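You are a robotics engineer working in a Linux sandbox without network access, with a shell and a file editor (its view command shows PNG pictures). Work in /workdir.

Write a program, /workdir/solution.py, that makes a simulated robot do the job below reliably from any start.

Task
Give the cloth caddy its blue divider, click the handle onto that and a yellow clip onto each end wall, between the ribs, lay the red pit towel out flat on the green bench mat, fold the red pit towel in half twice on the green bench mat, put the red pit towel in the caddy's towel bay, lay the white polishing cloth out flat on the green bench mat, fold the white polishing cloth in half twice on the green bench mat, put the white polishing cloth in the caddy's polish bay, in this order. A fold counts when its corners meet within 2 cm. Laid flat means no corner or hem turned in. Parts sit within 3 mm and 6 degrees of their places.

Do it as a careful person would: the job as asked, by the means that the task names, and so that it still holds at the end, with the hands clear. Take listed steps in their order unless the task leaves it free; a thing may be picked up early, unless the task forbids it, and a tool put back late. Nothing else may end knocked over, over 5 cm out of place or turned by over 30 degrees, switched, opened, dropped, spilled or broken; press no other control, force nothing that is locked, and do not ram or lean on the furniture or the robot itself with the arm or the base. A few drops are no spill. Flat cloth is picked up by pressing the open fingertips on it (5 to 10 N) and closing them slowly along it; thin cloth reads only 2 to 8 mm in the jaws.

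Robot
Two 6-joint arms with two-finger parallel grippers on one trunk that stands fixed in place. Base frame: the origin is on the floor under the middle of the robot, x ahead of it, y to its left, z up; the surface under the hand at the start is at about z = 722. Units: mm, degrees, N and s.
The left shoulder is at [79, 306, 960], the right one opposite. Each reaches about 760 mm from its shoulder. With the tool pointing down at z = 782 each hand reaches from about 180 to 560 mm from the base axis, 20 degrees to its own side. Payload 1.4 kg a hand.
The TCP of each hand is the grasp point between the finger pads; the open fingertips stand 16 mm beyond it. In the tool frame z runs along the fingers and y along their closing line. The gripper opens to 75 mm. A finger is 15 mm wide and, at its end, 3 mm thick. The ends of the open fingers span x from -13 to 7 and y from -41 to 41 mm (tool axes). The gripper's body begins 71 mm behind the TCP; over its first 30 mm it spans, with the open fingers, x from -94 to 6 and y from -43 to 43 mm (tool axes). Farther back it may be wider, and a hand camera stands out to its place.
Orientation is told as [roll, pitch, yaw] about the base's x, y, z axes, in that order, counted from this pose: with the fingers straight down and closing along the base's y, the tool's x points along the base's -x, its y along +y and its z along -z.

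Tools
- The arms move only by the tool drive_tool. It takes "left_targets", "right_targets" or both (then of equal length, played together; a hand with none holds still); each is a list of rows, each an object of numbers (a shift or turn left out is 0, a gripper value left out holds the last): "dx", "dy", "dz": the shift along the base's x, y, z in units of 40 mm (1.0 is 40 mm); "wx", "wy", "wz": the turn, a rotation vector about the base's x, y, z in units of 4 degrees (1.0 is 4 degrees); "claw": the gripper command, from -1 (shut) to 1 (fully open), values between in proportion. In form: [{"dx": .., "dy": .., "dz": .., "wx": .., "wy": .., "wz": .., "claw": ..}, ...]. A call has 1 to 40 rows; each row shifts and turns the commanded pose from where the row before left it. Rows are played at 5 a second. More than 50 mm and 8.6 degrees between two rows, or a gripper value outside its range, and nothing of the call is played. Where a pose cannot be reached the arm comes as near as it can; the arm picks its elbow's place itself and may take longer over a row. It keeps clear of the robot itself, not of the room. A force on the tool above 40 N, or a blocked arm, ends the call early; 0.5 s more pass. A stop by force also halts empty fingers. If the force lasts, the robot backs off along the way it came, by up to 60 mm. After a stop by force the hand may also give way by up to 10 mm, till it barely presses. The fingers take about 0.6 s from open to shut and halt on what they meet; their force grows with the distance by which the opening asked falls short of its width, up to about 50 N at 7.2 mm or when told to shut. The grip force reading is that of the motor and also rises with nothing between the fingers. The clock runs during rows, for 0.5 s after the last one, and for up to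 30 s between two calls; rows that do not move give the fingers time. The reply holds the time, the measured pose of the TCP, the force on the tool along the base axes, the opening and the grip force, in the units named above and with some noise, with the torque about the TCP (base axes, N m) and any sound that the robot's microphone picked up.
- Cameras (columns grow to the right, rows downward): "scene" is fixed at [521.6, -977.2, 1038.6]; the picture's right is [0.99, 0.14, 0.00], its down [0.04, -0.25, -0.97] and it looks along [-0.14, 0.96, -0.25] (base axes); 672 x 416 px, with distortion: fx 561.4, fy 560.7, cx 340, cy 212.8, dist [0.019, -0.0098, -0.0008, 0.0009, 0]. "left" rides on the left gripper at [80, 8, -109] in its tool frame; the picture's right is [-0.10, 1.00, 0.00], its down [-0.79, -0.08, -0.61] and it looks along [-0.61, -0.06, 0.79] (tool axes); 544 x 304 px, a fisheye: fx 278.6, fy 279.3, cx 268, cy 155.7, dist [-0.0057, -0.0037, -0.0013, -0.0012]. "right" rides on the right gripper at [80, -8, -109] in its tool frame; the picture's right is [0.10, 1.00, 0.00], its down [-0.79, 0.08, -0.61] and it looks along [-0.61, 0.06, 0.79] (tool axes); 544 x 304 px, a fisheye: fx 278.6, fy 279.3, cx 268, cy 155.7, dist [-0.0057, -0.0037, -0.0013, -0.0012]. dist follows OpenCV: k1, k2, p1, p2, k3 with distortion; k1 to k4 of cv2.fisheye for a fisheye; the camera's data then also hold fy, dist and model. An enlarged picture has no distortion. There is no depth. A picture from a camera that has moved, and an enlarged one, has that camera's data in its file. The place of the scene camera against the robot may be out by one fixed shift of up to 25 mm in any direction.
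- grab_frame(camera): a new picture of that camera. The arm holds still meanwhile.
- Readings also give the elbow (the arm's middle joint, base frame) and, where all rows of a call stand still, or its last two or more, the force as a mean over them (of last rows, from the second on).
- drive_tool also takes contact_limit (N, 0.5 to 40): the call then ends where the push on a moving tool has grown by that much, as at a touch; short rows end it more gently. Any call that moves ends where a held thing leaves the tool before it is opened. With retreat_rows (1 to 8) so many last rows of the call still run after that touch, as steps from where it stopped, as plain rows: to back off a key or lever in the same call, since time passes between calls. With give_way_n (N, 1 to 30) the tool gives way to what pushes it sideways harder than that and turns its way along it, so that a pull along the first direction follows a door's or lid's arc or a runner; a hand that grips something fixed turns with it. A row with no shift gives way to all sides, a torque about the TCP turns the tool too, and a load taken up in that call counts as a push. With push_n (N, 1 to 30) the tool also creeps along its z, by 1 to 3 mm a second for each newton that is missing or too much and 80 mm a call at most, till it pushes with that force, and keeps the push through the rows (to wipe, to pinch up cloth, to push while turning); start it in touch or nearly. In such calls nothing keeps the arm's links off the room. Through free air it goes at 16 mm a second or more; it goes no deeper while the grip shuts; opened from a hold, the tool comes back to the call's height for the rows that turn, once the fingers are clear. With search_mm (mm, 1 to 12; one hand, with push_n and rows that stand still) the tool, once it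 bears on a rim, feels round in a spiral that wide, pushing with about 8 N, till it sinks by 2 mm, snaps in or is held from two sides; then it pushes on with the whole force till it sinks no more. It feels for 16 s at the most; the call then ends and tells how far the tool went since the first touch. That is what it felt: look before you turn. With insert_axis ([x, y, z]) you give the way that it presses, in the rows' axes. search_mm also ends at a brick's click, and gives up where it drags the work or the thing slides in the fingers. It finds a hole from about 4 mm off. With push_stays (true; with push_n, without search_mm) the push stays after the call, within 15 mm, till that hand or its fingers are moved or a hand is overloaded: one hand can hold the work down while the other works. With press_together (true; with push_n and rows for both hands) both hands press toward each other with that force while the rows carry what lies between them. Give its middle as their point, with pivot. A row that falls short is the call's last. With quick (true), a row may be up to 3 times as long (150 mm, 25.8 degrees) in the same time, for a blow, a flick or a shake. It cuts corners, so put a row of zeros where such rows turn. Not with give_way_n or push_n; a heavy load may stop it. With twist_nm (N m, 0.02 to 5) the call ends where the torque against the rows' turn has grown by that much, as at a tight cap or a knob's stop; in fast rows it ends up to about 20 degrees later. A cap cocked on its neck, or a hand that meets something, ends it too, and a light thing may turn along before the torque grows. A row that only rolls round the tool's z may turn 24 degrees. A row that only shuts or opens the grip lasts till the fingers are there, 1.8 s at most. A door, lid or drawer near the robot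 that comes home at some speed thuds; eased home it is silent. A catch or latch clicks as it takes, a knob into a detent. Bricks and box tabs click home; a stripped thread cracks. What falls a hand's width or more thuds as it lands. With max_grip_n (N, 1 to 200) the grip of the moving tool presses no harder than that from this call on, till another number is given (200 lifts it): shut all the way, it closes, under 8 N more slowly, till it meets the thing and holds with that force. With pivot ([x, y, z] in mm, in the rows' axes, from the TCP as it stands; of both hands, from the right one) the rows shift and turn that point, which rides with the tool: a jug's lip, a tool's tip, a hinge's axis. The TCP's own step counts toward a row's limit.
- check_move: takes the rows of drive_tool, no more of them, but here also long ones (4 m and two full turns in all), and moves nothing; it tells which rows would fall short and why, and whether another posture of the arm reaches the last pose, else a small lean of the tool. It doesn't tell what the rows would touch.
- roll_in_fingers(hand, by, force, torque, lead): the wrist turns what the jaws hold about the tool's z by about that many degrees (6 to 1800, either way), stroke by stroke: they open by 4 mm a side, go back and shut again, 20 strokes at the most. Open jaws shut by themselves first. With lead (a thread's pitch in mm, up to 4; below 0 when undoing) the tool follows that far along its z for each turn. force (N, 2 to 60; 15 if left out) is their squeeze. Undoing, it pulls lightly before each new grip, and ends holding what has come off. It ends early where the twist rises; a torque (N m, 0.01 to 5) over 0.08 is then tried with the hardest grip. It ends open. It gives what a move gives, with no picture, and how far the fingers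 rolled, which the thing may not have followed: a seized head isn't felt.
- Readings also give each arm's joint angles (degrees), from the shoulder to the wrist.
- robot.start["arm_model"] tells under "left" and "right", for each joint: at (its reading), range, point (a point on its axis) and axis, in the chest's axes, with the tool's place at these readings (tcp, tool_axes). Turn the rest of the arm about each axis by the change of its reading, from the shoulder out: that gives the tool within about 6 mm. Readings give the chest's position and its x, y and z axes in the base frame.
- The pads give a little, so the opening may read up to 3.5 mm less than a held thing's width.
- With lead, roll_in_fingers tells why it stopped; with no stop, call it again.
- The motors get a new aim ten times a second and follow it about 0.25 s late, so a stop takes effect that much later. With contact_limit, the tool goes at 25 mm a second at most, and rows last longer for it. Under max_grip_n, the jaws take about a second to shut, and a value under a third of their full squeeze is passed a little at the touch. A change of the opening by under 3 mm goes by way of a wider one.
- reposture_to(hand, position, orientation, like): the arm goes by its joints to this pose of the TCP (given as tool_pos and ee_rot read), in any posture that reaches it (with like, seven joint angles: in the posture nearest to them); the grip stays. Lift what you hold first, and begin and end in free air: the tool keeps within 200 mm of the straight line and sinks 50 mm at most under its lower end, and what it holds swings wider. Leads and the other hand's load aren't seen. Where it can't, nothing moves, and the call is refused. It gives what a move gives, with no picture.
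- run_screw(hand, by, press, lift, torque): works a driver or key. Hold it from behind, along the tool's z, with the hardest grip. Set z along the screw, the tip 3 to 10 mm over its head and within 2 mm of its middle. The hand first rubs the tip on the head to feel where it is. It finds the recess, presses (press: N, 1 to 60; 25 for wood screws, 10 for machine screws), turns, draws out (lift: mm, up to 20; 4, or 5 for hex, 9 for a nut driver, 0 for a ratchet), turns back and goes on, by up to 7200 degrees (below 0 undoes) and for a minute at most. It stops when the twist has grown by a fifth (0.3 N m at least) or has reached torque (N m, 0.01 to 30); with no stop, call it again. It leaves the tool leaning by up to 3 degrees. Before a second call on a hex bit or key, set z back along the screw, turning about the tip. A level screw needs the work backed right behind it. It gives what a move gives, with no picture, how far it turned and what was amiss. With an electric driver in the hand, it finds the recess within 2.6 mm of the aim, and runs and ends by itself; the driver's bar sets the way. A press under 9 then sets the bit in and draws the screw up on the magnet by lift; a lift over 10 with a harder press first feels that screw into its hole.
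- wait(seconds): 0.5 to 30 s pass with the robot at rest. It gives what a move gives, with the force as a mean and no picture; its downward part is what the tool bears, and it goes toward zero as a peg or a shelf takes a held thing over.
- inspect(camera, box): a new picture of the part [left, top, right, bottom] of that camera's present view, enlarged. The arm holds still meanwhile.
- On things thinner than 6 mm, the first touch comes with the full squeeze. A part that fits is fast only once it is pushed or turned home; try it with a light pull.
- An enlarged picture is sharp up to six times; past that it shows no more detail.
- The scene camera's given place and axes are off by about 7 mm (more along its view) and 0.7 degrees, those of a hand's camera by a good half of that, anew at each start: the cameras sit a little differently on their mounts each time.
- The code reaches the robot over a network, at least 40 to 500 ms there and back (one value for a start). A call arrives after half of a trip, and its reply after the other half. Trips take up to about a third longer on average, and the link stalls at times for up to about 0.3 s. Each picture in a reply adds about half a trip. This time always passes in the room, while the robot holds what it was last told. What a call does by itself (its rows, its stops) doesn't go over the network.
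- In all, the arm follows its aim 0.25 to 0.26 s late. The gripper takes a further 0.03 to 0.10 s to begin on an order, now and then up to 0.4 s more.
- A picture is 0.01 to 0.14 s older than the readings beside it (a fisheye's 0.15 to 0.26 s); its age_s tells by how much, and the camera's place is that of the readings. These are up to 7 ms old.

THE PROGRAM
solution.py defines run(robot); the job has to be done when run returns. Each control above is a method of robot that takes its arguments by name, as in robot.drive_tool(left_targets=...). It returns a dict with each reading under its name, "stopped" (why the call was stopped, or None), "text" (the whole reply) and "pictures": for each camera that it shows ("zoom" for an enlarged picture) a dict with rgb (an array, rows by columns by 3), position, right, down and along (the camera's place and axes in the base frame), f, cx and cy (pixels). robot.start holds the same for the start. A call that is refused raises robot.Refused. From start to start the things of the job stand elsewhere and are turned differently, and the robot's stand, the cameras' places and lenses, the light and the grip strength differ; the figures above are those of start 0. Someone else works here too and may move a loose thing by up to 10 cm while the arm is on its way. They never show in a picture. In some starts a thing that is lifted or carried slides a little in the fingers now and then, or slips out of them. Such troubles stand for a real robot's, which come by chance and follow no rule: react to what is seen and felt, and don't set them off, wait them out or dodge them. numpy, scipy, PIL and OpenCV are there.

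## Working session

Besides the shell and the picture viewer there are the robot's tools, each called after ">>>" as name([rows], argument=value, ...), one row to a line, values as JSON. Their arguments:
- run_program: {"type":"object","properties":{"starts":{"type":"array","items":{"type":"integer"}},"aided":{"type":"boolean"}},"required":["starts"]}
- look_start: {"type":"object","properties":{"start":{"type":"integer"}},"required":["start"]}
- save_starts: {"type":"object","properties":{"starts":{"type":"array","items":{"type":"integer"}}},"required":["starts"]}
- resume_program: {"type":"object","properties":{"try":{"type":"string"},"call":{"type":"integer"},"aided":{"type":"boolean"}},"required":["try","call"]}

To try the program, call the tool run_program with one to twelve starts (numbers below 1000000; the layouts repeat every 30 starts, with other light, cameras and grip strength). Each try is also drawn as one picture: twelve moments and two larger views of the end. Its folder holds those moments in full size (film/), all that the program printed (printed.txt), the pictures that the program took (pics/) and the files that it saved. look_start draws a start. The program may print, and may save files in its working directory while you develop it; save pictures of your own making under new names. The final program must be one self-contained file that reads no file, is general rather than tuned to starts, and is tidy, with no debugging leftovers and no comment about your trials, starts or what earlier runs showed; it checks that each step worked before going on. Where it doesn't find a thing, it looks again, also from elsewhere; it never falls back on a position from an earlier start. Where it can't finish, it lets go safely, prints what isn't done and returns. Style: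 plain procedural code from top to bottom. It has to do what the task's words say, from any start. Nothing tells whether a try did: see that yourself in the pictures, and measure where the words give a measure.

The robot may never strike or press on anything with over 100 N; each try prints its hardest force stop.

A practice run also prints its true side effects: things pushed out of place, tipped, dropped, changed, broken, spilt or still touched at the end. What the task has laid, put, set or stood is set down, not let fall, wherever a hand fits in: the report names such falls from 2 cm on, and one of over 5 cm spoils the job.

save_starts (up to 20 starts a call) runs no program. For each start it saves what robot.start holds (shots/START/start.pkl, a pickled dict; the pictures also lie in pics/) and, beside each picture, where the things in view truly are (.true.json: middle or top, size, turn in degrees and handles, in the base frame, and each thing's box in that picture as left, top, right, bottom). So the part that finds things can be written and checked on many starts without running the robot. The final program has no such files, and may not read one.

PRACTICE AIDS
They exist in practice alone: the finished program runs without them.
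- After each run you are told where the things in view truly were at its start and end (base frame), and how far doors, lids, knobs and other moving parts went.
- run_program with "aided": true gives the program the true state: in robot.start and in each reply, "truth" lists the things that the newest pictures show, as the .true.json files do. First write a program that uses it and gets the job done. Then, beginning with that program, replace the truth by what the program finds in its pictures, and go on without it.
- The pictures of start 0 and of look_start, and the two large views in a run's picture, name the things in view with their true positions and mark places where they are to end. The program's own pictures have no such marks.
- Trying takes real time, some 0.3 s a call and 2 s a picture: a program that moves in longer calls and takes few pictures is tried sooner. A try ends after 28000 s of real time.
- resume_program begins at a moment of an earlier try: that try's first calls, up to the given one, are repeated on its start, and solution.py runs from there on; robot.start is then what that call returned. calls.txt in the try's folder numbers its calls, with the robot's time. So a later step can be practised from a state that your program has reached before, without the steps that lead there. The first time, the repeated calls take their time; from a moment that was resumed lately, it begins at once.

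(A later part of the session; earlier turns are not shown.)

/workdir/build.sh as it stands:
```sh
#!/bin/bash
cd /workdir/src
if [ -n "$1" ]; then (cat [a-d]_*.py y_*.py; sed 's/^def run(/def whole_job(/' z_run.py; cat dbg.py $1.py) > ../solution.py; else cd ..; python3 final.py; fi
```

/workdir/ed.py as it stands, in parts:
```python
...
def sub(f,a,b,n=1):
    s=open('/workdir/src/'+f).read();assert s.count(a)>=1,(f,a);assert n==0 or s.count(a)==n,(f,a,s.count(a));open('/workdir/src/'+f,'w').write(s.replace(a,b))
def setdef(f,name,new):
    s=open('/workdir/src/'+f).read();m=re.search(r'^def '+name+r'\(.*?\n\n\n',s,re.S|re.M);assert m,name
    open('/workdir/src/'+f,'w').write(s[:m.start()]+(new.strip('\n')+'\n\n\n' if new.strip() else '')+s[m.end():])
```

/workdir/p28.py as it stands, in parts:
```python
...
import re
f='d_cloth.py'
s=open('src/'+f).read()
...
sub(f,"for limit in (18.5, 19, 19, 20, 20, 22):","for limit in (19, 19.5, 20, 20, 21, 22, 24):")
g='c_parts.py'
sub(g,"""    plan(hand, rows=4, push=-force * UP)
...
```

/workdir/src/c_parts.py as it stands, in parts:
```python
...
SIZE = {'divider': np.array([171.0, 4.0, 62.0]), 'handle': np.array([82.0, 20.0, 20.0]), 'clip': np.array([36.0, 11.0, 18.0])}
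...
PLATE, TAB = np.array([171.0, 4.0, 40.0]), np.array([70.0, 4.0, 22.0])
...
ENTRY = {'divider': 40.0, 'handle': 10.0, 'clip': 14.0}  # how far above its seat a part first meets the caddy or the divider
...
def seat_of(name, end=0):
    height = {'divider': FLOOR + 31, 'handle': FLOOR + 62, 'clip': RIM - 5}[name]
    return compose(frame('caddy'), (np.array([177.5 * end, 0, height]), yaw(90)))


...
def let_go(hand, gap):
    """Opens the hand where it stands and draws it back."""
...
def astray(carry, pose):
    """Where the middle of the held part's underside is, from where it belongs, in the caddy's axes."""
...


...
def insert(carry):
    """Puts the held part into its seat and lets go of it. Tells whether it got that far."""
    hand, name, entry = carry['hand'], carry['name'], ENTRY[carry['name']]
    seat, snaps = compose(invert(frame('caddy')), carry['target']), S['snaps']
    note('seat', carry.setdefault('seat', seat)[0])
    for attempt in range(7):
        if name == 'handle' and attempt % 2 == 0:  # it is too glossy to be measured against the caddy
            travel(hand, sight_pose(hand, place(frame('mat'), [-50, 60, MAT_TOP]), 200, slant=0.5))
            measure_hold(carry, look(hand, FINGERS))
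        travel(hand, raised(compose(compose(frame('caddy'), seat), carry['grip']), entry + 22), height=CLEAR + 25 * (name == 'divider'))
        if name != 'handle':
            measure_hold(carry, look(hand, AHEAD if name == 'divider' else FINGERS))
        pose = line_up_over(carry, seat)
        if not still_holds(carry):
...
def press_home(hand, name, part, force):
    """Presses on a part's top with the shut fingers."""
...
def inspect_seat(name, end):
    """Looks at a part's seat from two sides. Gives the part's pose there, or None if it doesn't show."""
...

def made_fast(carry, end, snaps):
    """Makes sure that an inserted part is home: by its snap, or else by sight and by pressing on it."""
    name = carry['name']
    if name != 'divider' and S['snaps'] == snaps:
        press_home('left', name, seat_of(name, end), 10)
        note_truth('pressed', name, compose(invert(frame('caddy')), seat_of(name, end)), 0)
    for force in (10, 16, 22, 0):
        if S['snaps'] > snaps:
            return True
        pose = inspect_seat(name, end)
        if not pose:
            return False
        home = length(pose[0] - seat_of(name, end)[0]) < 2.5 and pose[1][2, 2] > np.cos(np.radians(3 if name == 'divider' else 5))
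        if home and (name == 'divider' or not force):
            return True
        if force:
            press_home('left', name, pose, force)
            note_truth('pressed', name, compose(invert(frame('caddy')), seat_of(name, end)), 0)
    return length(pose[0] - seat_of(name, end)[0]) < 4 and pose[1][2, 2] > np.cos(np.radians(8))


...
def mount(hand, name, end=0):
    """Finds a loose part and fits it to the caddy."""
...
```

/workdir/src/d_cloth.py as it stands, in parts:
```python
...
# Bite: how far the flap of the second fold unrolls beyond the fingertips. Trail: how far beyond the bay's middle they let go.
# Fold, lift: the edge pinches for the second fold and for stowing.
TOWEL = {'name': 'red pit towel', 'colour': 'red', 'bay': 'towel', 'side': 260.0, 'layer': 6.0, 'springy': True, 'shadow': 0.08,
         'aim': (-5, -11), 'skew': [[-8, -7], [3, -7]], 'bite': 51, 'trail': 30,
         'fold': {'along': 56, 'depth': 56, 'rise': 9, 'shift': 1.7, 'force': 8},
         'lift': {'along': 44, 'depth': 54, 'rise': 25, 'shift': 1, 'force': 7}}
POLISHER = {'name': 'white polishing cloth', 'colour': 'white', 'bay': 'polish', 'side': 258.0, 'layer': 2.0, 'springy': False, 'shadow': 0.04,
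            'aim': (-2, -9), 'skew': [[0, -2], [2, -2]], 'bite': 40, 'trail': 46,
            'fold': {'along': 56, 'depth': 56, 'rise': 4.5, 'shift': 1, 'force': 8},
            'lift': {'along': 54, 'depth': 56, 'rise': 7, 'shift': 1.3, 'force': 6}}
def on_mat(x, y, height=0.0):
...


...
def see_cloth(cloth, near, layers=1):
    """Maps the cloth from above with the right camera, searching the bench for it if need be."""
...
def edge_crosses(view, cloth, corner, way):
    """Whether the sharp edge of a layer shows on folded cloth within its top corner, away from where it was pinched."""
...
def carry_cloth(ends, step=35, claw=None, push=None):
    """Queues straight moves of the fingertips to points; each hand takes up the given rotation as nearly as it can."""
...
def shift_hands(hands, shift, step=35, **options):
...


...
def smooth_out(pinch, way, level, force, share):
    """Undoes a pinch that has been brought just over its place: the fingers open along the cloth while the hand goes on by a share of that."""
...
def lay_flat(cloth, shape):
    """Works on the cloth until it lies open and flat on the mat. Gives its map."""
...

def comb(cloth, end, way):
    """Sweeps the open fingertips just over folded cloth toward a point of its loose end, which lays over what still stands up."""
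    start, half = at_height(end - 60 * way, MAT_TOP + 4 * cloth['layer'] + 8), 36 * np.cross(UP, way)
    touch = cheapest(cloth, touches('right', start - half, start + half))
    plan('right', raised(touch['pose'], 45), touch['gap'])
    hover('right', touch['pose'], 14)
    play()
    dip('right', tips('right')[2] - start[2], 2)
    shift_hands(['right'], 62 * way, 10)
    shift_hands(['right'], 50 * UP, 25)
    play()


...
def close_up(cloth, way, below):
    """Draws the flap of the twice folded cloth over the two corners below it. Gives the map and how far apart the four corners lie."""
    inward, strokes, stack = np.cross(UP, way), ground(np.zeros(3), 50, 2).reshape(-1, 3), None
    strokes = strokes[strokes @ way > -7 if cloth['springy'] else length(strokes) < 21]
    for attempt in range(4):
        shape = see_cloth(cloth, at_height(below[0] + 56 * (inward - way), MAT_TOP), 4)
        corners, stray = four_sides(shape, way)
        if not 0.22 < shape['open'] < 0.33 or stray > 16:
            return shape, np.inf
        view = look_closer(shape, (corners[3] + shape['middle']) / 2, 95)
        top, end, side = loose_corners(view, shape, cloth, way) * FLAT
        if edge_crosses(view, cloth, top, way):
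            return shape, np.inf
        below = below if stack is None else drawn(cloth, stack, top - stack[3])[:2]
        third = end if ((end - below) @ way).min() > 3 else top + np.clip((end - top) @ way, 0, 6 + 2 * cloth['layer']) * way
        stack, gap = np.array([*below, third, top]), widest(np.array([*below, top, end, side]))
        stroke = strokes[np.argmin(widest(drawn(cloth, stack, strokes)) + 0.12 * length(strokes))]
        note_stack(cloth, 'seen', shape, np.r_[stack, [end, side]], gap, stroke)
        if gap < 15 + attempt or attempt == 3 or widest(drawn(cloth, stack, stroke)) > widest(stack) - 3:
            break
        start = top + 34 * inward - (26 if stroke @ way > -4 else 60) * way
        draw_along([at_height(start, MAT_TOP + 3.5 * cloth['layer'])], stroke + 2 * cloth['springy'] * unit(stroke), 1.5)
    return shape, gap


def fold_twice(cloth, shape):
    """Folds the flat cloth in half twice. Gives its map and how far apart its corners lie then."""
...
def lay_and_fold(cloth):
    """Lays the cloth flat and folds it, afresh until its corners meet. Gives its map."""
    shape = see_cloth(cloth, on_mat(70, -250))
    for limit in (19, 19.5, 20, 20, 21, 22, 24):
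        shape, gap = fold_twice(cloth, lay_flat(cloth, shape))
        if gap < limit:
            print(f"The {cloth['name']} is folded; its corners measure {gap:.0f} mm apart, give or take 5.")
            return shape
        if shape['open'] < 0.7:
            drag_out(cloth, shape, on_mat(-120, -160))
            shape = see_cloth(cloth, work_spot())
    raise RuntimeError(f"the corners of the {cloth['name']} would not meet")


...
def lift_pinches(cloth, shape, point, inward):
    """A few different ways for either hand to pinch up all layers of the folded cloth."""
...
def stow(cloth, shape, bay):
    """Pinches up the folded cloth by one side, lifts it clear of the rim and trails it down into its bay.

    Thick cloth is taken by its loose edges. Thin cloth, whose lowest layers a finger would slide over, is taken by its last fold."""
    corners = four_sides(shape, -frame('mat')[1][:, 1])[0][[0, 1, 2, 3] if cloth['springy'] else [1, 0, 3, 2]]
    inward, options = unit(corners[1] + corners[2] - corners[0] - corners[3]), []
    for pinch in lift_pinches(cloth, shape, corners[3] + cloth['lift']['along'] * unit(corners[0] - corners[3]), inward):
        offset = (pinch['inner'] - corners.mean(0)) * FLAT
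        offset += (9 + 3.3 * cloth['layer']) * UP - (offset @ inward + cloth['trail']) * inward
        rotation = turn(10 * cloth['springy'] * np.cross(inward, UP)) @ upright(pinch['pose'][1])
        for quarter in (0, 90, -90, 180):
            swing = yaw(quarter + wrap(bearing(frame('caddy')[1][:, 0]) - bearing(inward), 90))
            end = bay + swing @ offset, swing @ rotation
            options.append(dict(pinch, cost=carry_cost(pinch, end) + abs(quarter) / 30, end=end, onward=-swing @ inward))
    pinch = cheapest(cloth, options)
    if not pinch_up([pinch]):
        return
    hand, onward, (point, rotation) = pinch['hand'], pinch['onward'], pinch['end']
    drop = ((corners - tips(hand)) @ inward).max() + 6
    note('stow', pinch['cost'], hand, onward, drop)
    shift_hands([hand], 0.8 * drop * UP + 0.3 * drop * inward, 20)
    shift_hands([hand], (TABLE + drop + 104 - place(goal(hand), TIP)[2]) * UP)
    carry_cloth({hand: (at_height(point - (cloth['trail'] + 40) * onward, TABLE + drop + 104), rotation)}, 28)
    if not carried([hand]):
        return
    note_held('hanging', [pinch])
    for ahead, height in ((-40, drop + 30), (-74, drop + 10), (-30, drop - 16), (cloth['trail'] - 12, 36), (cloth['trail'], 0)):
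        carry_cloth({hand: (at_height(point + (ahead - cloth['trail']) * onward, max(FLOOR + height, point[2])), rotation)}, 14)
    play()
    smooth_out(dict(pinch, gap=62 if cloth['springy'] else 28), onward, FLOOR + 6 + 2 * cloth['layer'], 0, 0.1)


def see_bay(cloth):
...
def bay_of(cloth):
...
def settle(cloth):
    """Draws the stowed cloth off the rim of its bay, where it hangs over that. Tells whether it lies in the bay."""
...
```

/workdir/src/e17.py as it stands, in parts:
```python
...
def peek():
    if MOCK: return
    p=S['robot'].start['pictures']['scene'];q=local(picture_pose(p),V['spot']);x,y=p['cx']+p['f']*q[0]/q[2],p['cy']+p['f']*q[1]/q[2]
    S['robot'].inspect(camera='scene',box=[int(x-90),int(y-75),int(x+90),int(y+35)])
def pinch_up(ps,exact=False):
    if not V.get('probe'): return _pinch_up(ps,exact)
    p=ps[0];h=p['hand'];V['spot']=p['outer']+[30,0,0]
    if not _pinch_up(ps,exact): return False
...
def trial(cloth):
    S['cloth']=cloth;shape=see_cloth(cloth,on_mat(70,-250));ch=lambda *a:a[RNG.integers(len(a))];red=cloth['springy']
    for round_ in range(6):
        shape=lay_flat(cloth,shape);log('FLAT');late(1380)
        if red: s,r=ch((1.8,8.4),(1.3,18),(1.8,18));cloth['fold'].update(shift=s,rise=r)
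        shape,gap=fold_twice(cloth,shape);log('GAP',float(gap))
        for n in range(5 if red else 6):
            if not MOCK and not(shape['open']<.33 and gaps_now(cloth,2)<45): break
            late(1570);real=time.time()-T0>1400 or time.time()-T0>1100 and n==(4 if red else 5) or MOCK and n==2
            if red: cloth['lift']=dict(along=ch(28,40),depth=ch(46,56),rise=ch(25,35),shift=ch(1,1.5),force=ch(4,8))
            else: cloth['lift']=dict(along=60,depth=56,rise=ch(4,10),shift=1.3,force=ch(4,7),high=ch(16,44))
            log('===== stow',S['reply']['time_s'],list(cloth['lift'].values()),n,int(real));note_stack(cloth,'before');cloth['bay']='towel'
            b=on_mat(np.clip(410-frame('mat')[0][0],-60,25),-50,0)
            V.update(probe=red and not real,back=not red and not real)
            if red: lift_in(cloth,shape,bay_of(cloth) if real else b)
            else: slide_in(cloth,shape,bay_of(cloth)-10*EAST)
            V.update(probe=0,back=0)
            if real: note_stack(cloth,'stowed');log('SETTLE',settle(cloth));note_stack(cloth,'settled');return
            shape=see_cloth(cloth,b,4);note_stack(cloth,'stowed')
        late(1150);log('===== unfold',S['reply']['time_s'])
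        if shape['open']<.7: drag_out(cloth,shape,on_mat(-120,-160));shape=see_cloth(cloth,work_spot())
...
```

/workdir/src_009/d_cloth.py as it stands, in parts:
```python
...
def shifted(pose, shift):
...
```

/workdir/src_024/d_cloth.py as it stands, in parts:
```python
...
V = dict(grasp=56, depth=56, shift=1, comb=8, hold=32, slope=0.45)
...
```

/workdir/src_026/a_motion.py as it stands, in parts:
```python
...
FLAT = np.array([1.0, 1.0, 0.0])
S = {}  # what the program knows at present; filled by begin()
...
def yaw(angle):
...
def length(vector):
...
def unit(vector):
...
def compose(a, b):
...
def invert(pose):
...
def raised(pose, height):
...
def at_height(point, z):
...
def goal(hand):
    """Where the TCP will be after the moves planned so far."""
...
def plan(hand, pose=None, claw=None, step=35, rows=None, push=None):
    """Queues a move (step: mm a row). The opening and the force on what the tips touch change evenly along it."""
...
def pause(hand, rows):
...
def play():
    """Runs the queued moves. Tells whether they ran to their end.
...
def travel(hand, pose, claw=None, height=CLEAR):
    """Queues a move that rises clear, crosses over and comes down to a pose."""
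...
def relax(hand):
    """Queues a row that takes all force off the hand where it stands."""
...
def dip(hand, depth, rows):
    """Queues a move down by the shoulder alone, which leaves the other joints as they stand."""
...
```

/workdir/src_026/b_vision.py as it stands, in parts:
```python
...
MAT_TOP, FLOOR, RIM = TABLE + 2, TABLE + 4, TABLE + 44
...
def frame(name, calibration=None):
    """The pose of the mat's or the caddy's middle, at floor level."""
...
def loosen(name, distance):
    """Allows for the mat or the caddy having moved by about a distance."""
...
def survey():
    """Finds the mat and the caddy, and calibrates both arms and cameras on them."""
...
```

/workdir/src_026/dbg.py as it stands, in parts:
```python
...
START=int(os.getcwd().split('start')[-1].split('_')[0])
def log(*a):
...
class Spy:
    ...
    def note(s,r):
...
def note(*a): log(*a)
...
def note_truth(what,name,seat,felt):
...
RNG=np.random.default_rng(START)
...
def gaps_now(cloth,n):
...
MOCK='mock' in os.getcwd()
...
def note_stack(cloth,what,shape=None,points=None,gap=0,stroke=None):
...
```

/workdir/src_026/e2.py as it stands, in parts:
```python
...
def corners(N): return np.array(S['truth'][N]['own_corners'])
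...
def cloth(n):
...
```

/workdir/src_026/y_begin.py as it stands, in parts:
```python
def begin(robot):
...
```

```bash
cd /workdir; cp -r src src_028; cat > p29.py <<'E'
from ed import *
setdef('c_parts.py','made_fast','''def shake_down(carry):
    """Shoves a clip that has caught on a rib to and fro between the loose jaws, so that it drops in between the ribs."""
    hand, seat = carry['hand'], carry['seat']
    travel(hand, raised(compose(compose(frame('caddy'), seat), carry['grip']), ENTRY['clip'] + 22), 58)
    pose = line_up_over(carry, seat)
    if not pose:
        return
    for _ in range(3):
        if play() and astray(carry, pose)[2] > 9:
            dip(hand, min(astray(carry, pose)[2] - 7, 16), 3)
    play()
    relax(hand)
    plan(hand, claw=carry['width'] + 4, rows=4)
    middle = goal(hand)
    for shift in (12, -12, 3):
        plan(hand, shifted(middle, shift * frame('caddy')[1][:, 1]), step=4)
        pause(hand, 1)
        play()
        note_truth('shaken', 'clip', seat, astray(carry, pose))
    let_go(hand, 58)
    loosen('caddy', 4)


def made_fast(carry, end, snaps):
    """Makes sure that an inserted part is home: by its snap, or else by sight and by pressing on it."""
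    name = carry['name']
    if name == 'handle' and S['snaps'] == snaps:
        press_home('left', name, seat_of(name, end), 10)
        note_truth('pressed', name, compose(invert(frame('caddy')), seat_of(name, end)), 0)
    for force in (10, 10, 12, 16, 22, 0) if name == 'clip' else (10, 16, 22, 0):
        if S['snaps'] > snaps:
            return True
        pose = inspect_seat(name, end)
        if not pose:
            return False
        off = pose[0] - seat_of(name, end)[0]
        if name == 'divider' and length(off) < 2.5 and pose[1][2, 2] > np.cos(np.radians(3)):
            return True
        if name == 'clip' and off[2] > 4 and carry['width'] == SIZE[name][0] and 0 < force < 20:
            shake_down(carry)
        elif force:
            press_home('left', name, pose, force)
            note_truth('pressed', name, compose(invert(frame('caddy')), seat_of(name, end)), 0)
    return length(off) < 4 and pose[1][2, 2] > np.cos(np.radians(8))
''')
sub('c_parts.py',"""    seat, snaps = compose(invert(frame('caddy')), carry['target']), S['snaps']
    note('seat', carry.setdefault('seat', seat)[0])
""","""    seat = carry['seat'] = compose(invert(frame('caddy')), carry['target'])
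    snaps = S['snaps']
    note('seat', seat[0])
""")
sub('d_cloth.py','def comb(cloth, end, way):','def comb(cloth, end, way, reach=60, room=8):')
sub('d_cloth.py',"at_height(end - 60 * way, MAT_TOP + 4 * cloth['layer'] + 8)","at_height(end - reach * way, MAT_TOP + 4 * cloth['layer'] + room)")
sub('d_cloth.py',"shift_hands(['right'], 62 * way, 10)","shift_hands(['right'], (reach + 2) * way, 10)")
sub('d_cloth.py',"""        if not 0.22 < shape['open'] < 0.33 or stray > 16:
""","""        if not 0.2 < shape['open'] < 0.33 or stray > 30:
""")
sub('d_cloth.py',"""        if edge_crosses(view, cloth, top, way):
            return shape, np.inf
""","""        if shape['open'] < 0.22 or stray > 16 or edge_crosses(view, cloth, top, way):
            if attempt:
                return shape, np.inf
            for along in (82, 50):
                comb(cloth, corners[3] + along * inward, way, 86, 4)
            note_stack(cloth, 'combed')
            continue
""")
sub('d_cloth.py',"(19, 19.5, 20, 20, 21, 22, 24)","(20, 20, 20.5, 21, 22, 23, 24)")
sub('d_cloth.py',"'skew': [[-8, -7], [3, -7]], 'bite': 51, 'trail': 30,","'skew': [[-8, -9], [4, -7]], 'bite': 51, 'trail': 30, 'aside': -8, 'slide': 18,")
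sub('d_cloth.py',"'bite': 40, 'trail': 46,","'bite': 40, 'trail': 46, 'aside': 15, 'slide': 0,")
sub('d_cloth.py',"# Fold, lift: the edge","# Aside, slide: how far they keep from the corners' side of the bay, and go on that way at its floor, which draws drooping corners out.\n# Fold, lift: the edge")
sub('d_cloth.py',"""    inward, options = unit(corners[1] + corners[2] - corners[0] - corners[3]), []
    for pinch in lift_pinches(cloth, shape, corners[3] + cloth['lift']['along'] * unit(corners[0] - corners[3]), inward):
        offset = (pinch['inner'] - corners.mean(0)) * FLAT
""","""    inward, aside, options = unit(corners[1] + corners[2] - corners[0] - corners[3]), unit(corners[0] - corners[3]), []
    for pinch in lift_pinches(cloth, shape, corners[3] + cloth['lift']['along'] * aside, inward):
        offset = (pinch['inner'] - corners.mean(0)) * FLAT + cloth['aside'] * aside
""")
sub('d_cloth.py',"end=end, onward=-swing @ inward))","end=end, onward=-swing @ inward, aside=swing @ aside))")
sub('d_cloth.py',"""    play()
    smooth_out(dict(pinch, gap=62 if cloth['springy'] else 28), onward, FLOOR + 6 + 2 * cloth['layer'], 0, 0.1)
""","""    level = FLOOR + 6 + 2 * cloth['layer']
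    for slide in (0, cloth['slide']):
        carry_cloth({hand: (at_height(point + slide * pinch['aside'], level), rotation)}, 6)
    play()
    smooth_out(dict(pinch, gap=62 if cloth['springy'] else 28), onward, level, 0, 0.1)
""")
E
python3 p29.py; cat > src/e19.py <<'E'
LIMIT=1400
RED=(175,179,183,164,205)
CLIP=(269,273)
class Late(Exception): pass
def late(t):
    if time.time()-T0>t or S['reply']['time_s']>t*.7: raise Late()
def draw(n,shape):
    late(1000);log('--- op',n,S['reply']['time_s'])
def trial(cloth):
    S['cloth']=cloth;shape=see_cloth(cloth,on_mat(70,-250));ch=lambda *a:a[RNG.integers(len(a))];red=cloth['springy']
    shape=lay_flat(cloth,shape);log('FLAT');late(1050)
    shape,gap=fold_twice(cloth,shape);log('GAP',float(gap))
    for n in range(4):
        if not MOCK and not(shape['open']<.33 and gaps_now(cloth,2)<60): break
        late(1300);real=time.time()-T0>1130 or n==(2 if red else 3) or gaps_now(cloth,2)>28 and not MOCK
        if red: cloth['slide']=18 if real or (n+START)%2 else 0
        log('===== stow',S['reply']['time_s'],cloth['slide'],n,int(real));note_stack(cloth,'before')
        b=on_mat(np.clip(410-frame('mat')[0][0],-60,25),-50,0)
        stow(cloth,shape,bay_of(cloth) if real or not red else b)
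        if real or not red: note_stack(cloth,'stowed');log('SETTLE',settle(cloth));return
        shape=see_cloth(cloth,b,4);note_stack(cloth,'stowed')
_insert,_feel_in,_line_up_over=insert,feel_in,line_up_over
def insert(c):
    V['bias']=3.2*(1 if c['target'][0][0]>460 else -1)*(1 if START==273 else -1);r=_insert(c);V['bias']=0;return r
def feel_in(c,p,places,force,level):
    if force<8: _feel_in(c,p,[q for q in places if q[1]==0],force,level)
def line_up_over(c,seat): return _line_up_over(c,shifted(seat,np.array([0,V.get('bias',0),0.])))
def main(robot):
    begin(robot);survey();V.update(draw=draw)
    try:
        S['holder']=((on_mat(190,75,30),np.eye(3)),np.array([30.,180,64]))
        if START in CLIP:
            for e in (1,-1):
                log('===== clip',e)
                try: mount('left','clip',e);log('===== mounted')
                except RuntimeError as x: log('TROUBLE',str(x))
            return
        S['squeeze']=22
        S['fitted']=[((np.array([0,0,746.]),yaw(90)),PLATE),((np.array([0,0,777.]),yaw(90)),TAB),((np.array([0,0,788.]),yaw(90)),SIZE['handle'])]
        if START not in RED: POLISHER['bay']='towel'
        trial(TOWEL if START in RED else POLISHER)
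    except Late: log('LATE')
E
./build.sh e19; timeout 150 ./mk.sh 175 273 151; for s in 175 273 151; do grep -E "=====|Error|TROUBLE|END|LATE|shaken|SETTLE|combed" /tmp/mock_start$s/log.txt | cut -c1-120 | tail -12; done
```

```text
175 calls 112 sim s 272 lowest 691 cpu 9.8 [] {}
151 calls 93 sim s 231 lowest 701 cpu 8.9 [] {('arms', 'trial>lay_flat>tidy>see_cloth>look>look'): (5, 49, 2)}
273 calls 237 sim s 438 lowest 684 cpu 12.8 [] {}
54 ===== fold red 118.8 (-5, -11)
79 ===== fold2 177.4 51 [56, 56, 9, 1.7, 8]
88 ===== stow 198.4 18 0 0
96 ===== stow 222.0 0 1 0
104 ===== stow 244.8 18 2 1
112 SETTLE True
112 END sim 271.8 real 9.74 cpu 10.02
28 ===== clip 1
218 ===== mounted
218 ===== clip -1
237 TROUBLE no loose clip was found standing upright
237 END sim 437.8 real 12.76 cpu 12.69
50 ===== fold white 113.8 (-2, -9)
74 ===== fold2 173.0 40 [56, 56, 4.5, 1, 8]
85 ===== stow 203.4 0 0 0
93 SETTLE False
93 END sim 230.2 real 8.84 cpu 19.52
```

```bash
cd /workdir; cat > p30.py <<'E'
from ed import *
sub('d_cloth.py',"gap=62 if cloth['springy'] else 28)","gap=cloth['release'])")
sub('d_cloth.py',"'slide': 18,","'slide': 18, 'release': 62,")
sub('d_cloth.py',"'slide': 0,","'slide': 0, 'release': 28,")
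sub('d_cloth.py',"# Fold, lift: the edge","# Release: how wide they open there. Fold, lift: the edge")
sub('e19.py',"or n==(2 if red else 3) or","or n==2 or")
sub('e19.py',"        log('===== stow',S['reply']['time_s'],cloth['slide'],","        else: cloth['release']=(28,52)[(n+START//2)%2]\n        log('===== stow',S['reply']['time_s'],cloth['slide'],cloth['release'],")
sub('e19.py',"if real or not red else b","if real else b")
sub('e19.py',"if real or not red: note","if real: note")
sub('e19.py',"def main(robot):","""if MOCK:
    def inspect_seat(n,e): return raised(seat_of(n,e),6)
    _mf=made_fast
    def made_fast(c,e,s): return _mf(c,e,99) or True
    def edge_crosses(*a): V['ec']=V.get('ec',0)+1;return V['ec']==1
def main(robot):""")
E
python3 p30.py; ./build.sh e19; timeout 100 ./mk.sh 269 151; for s in 269 151; do grep -E "=====|Error|TROUBLE|END|LATE|shaken|SETTLE|combed|GAP" /tmp/mock_start$s/log.txt | cut -c1-120 | head -8; done
```

```text
269 calls 155 sim s 264 lowest 685 cpu 11.4 [] {}
151 calls 116 sim s 298 lowest 701 cpu 12.0 [('trial>stow>pinch_up', (109, 'left', [-58.0, 84.0, 30.0, 58.0, 84.0, -61.0]))] {('arms', 'trial>lay_flat>tidy>see_cloth>look>look'): (5, 49, 2)}
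26 ===== clip 1
69 shaken clip felt [-2.2 13.9  7.3] true [ 0.7  1.1 -0.9] -0.94 0
70 shaken clip felt [ -3.3 -11.6   6.1] true [ 0.7  1.1 -0.9] -0.94 0
71 shaken clip felt [-2.7  5.2  6.3] true [ 0.7  1.1 -0.9] -0.94 0
79 shaken clip felt [-1.2 13.4  6.7] true [ 0.7  1.1 -0.9] -0.94 0
80 shaken clip felt [ -1.9 -11.0   6.0] true [ 0.7  1.1 -0.9] -0.94 0
81 shaken clip felt [-1.3  4.3  7.3] true [ 0.7  1.1 -0.9] -0.94 0
90 shaken clip felt [-2.7 14.9  3.5] true [ 0.7  1.1 -0.9] -0.94 0
50 ===== fold white 113.8 (-2, -9)
74 ===== fold2 173.0 40 [56, 56, 4.5, 1, 8]
89 STACK combed gap 182 (-1,129)(-130,128)(-129,-1) z [3 3 3 3] 0.5
92 GAP 7.82
92 ===== stow 223.6 0 52 0 0
100 ===== stow 246.4 0 28 1 0
108 ===== stow 269.4 0 52 2 1
116 SETTLE False
```

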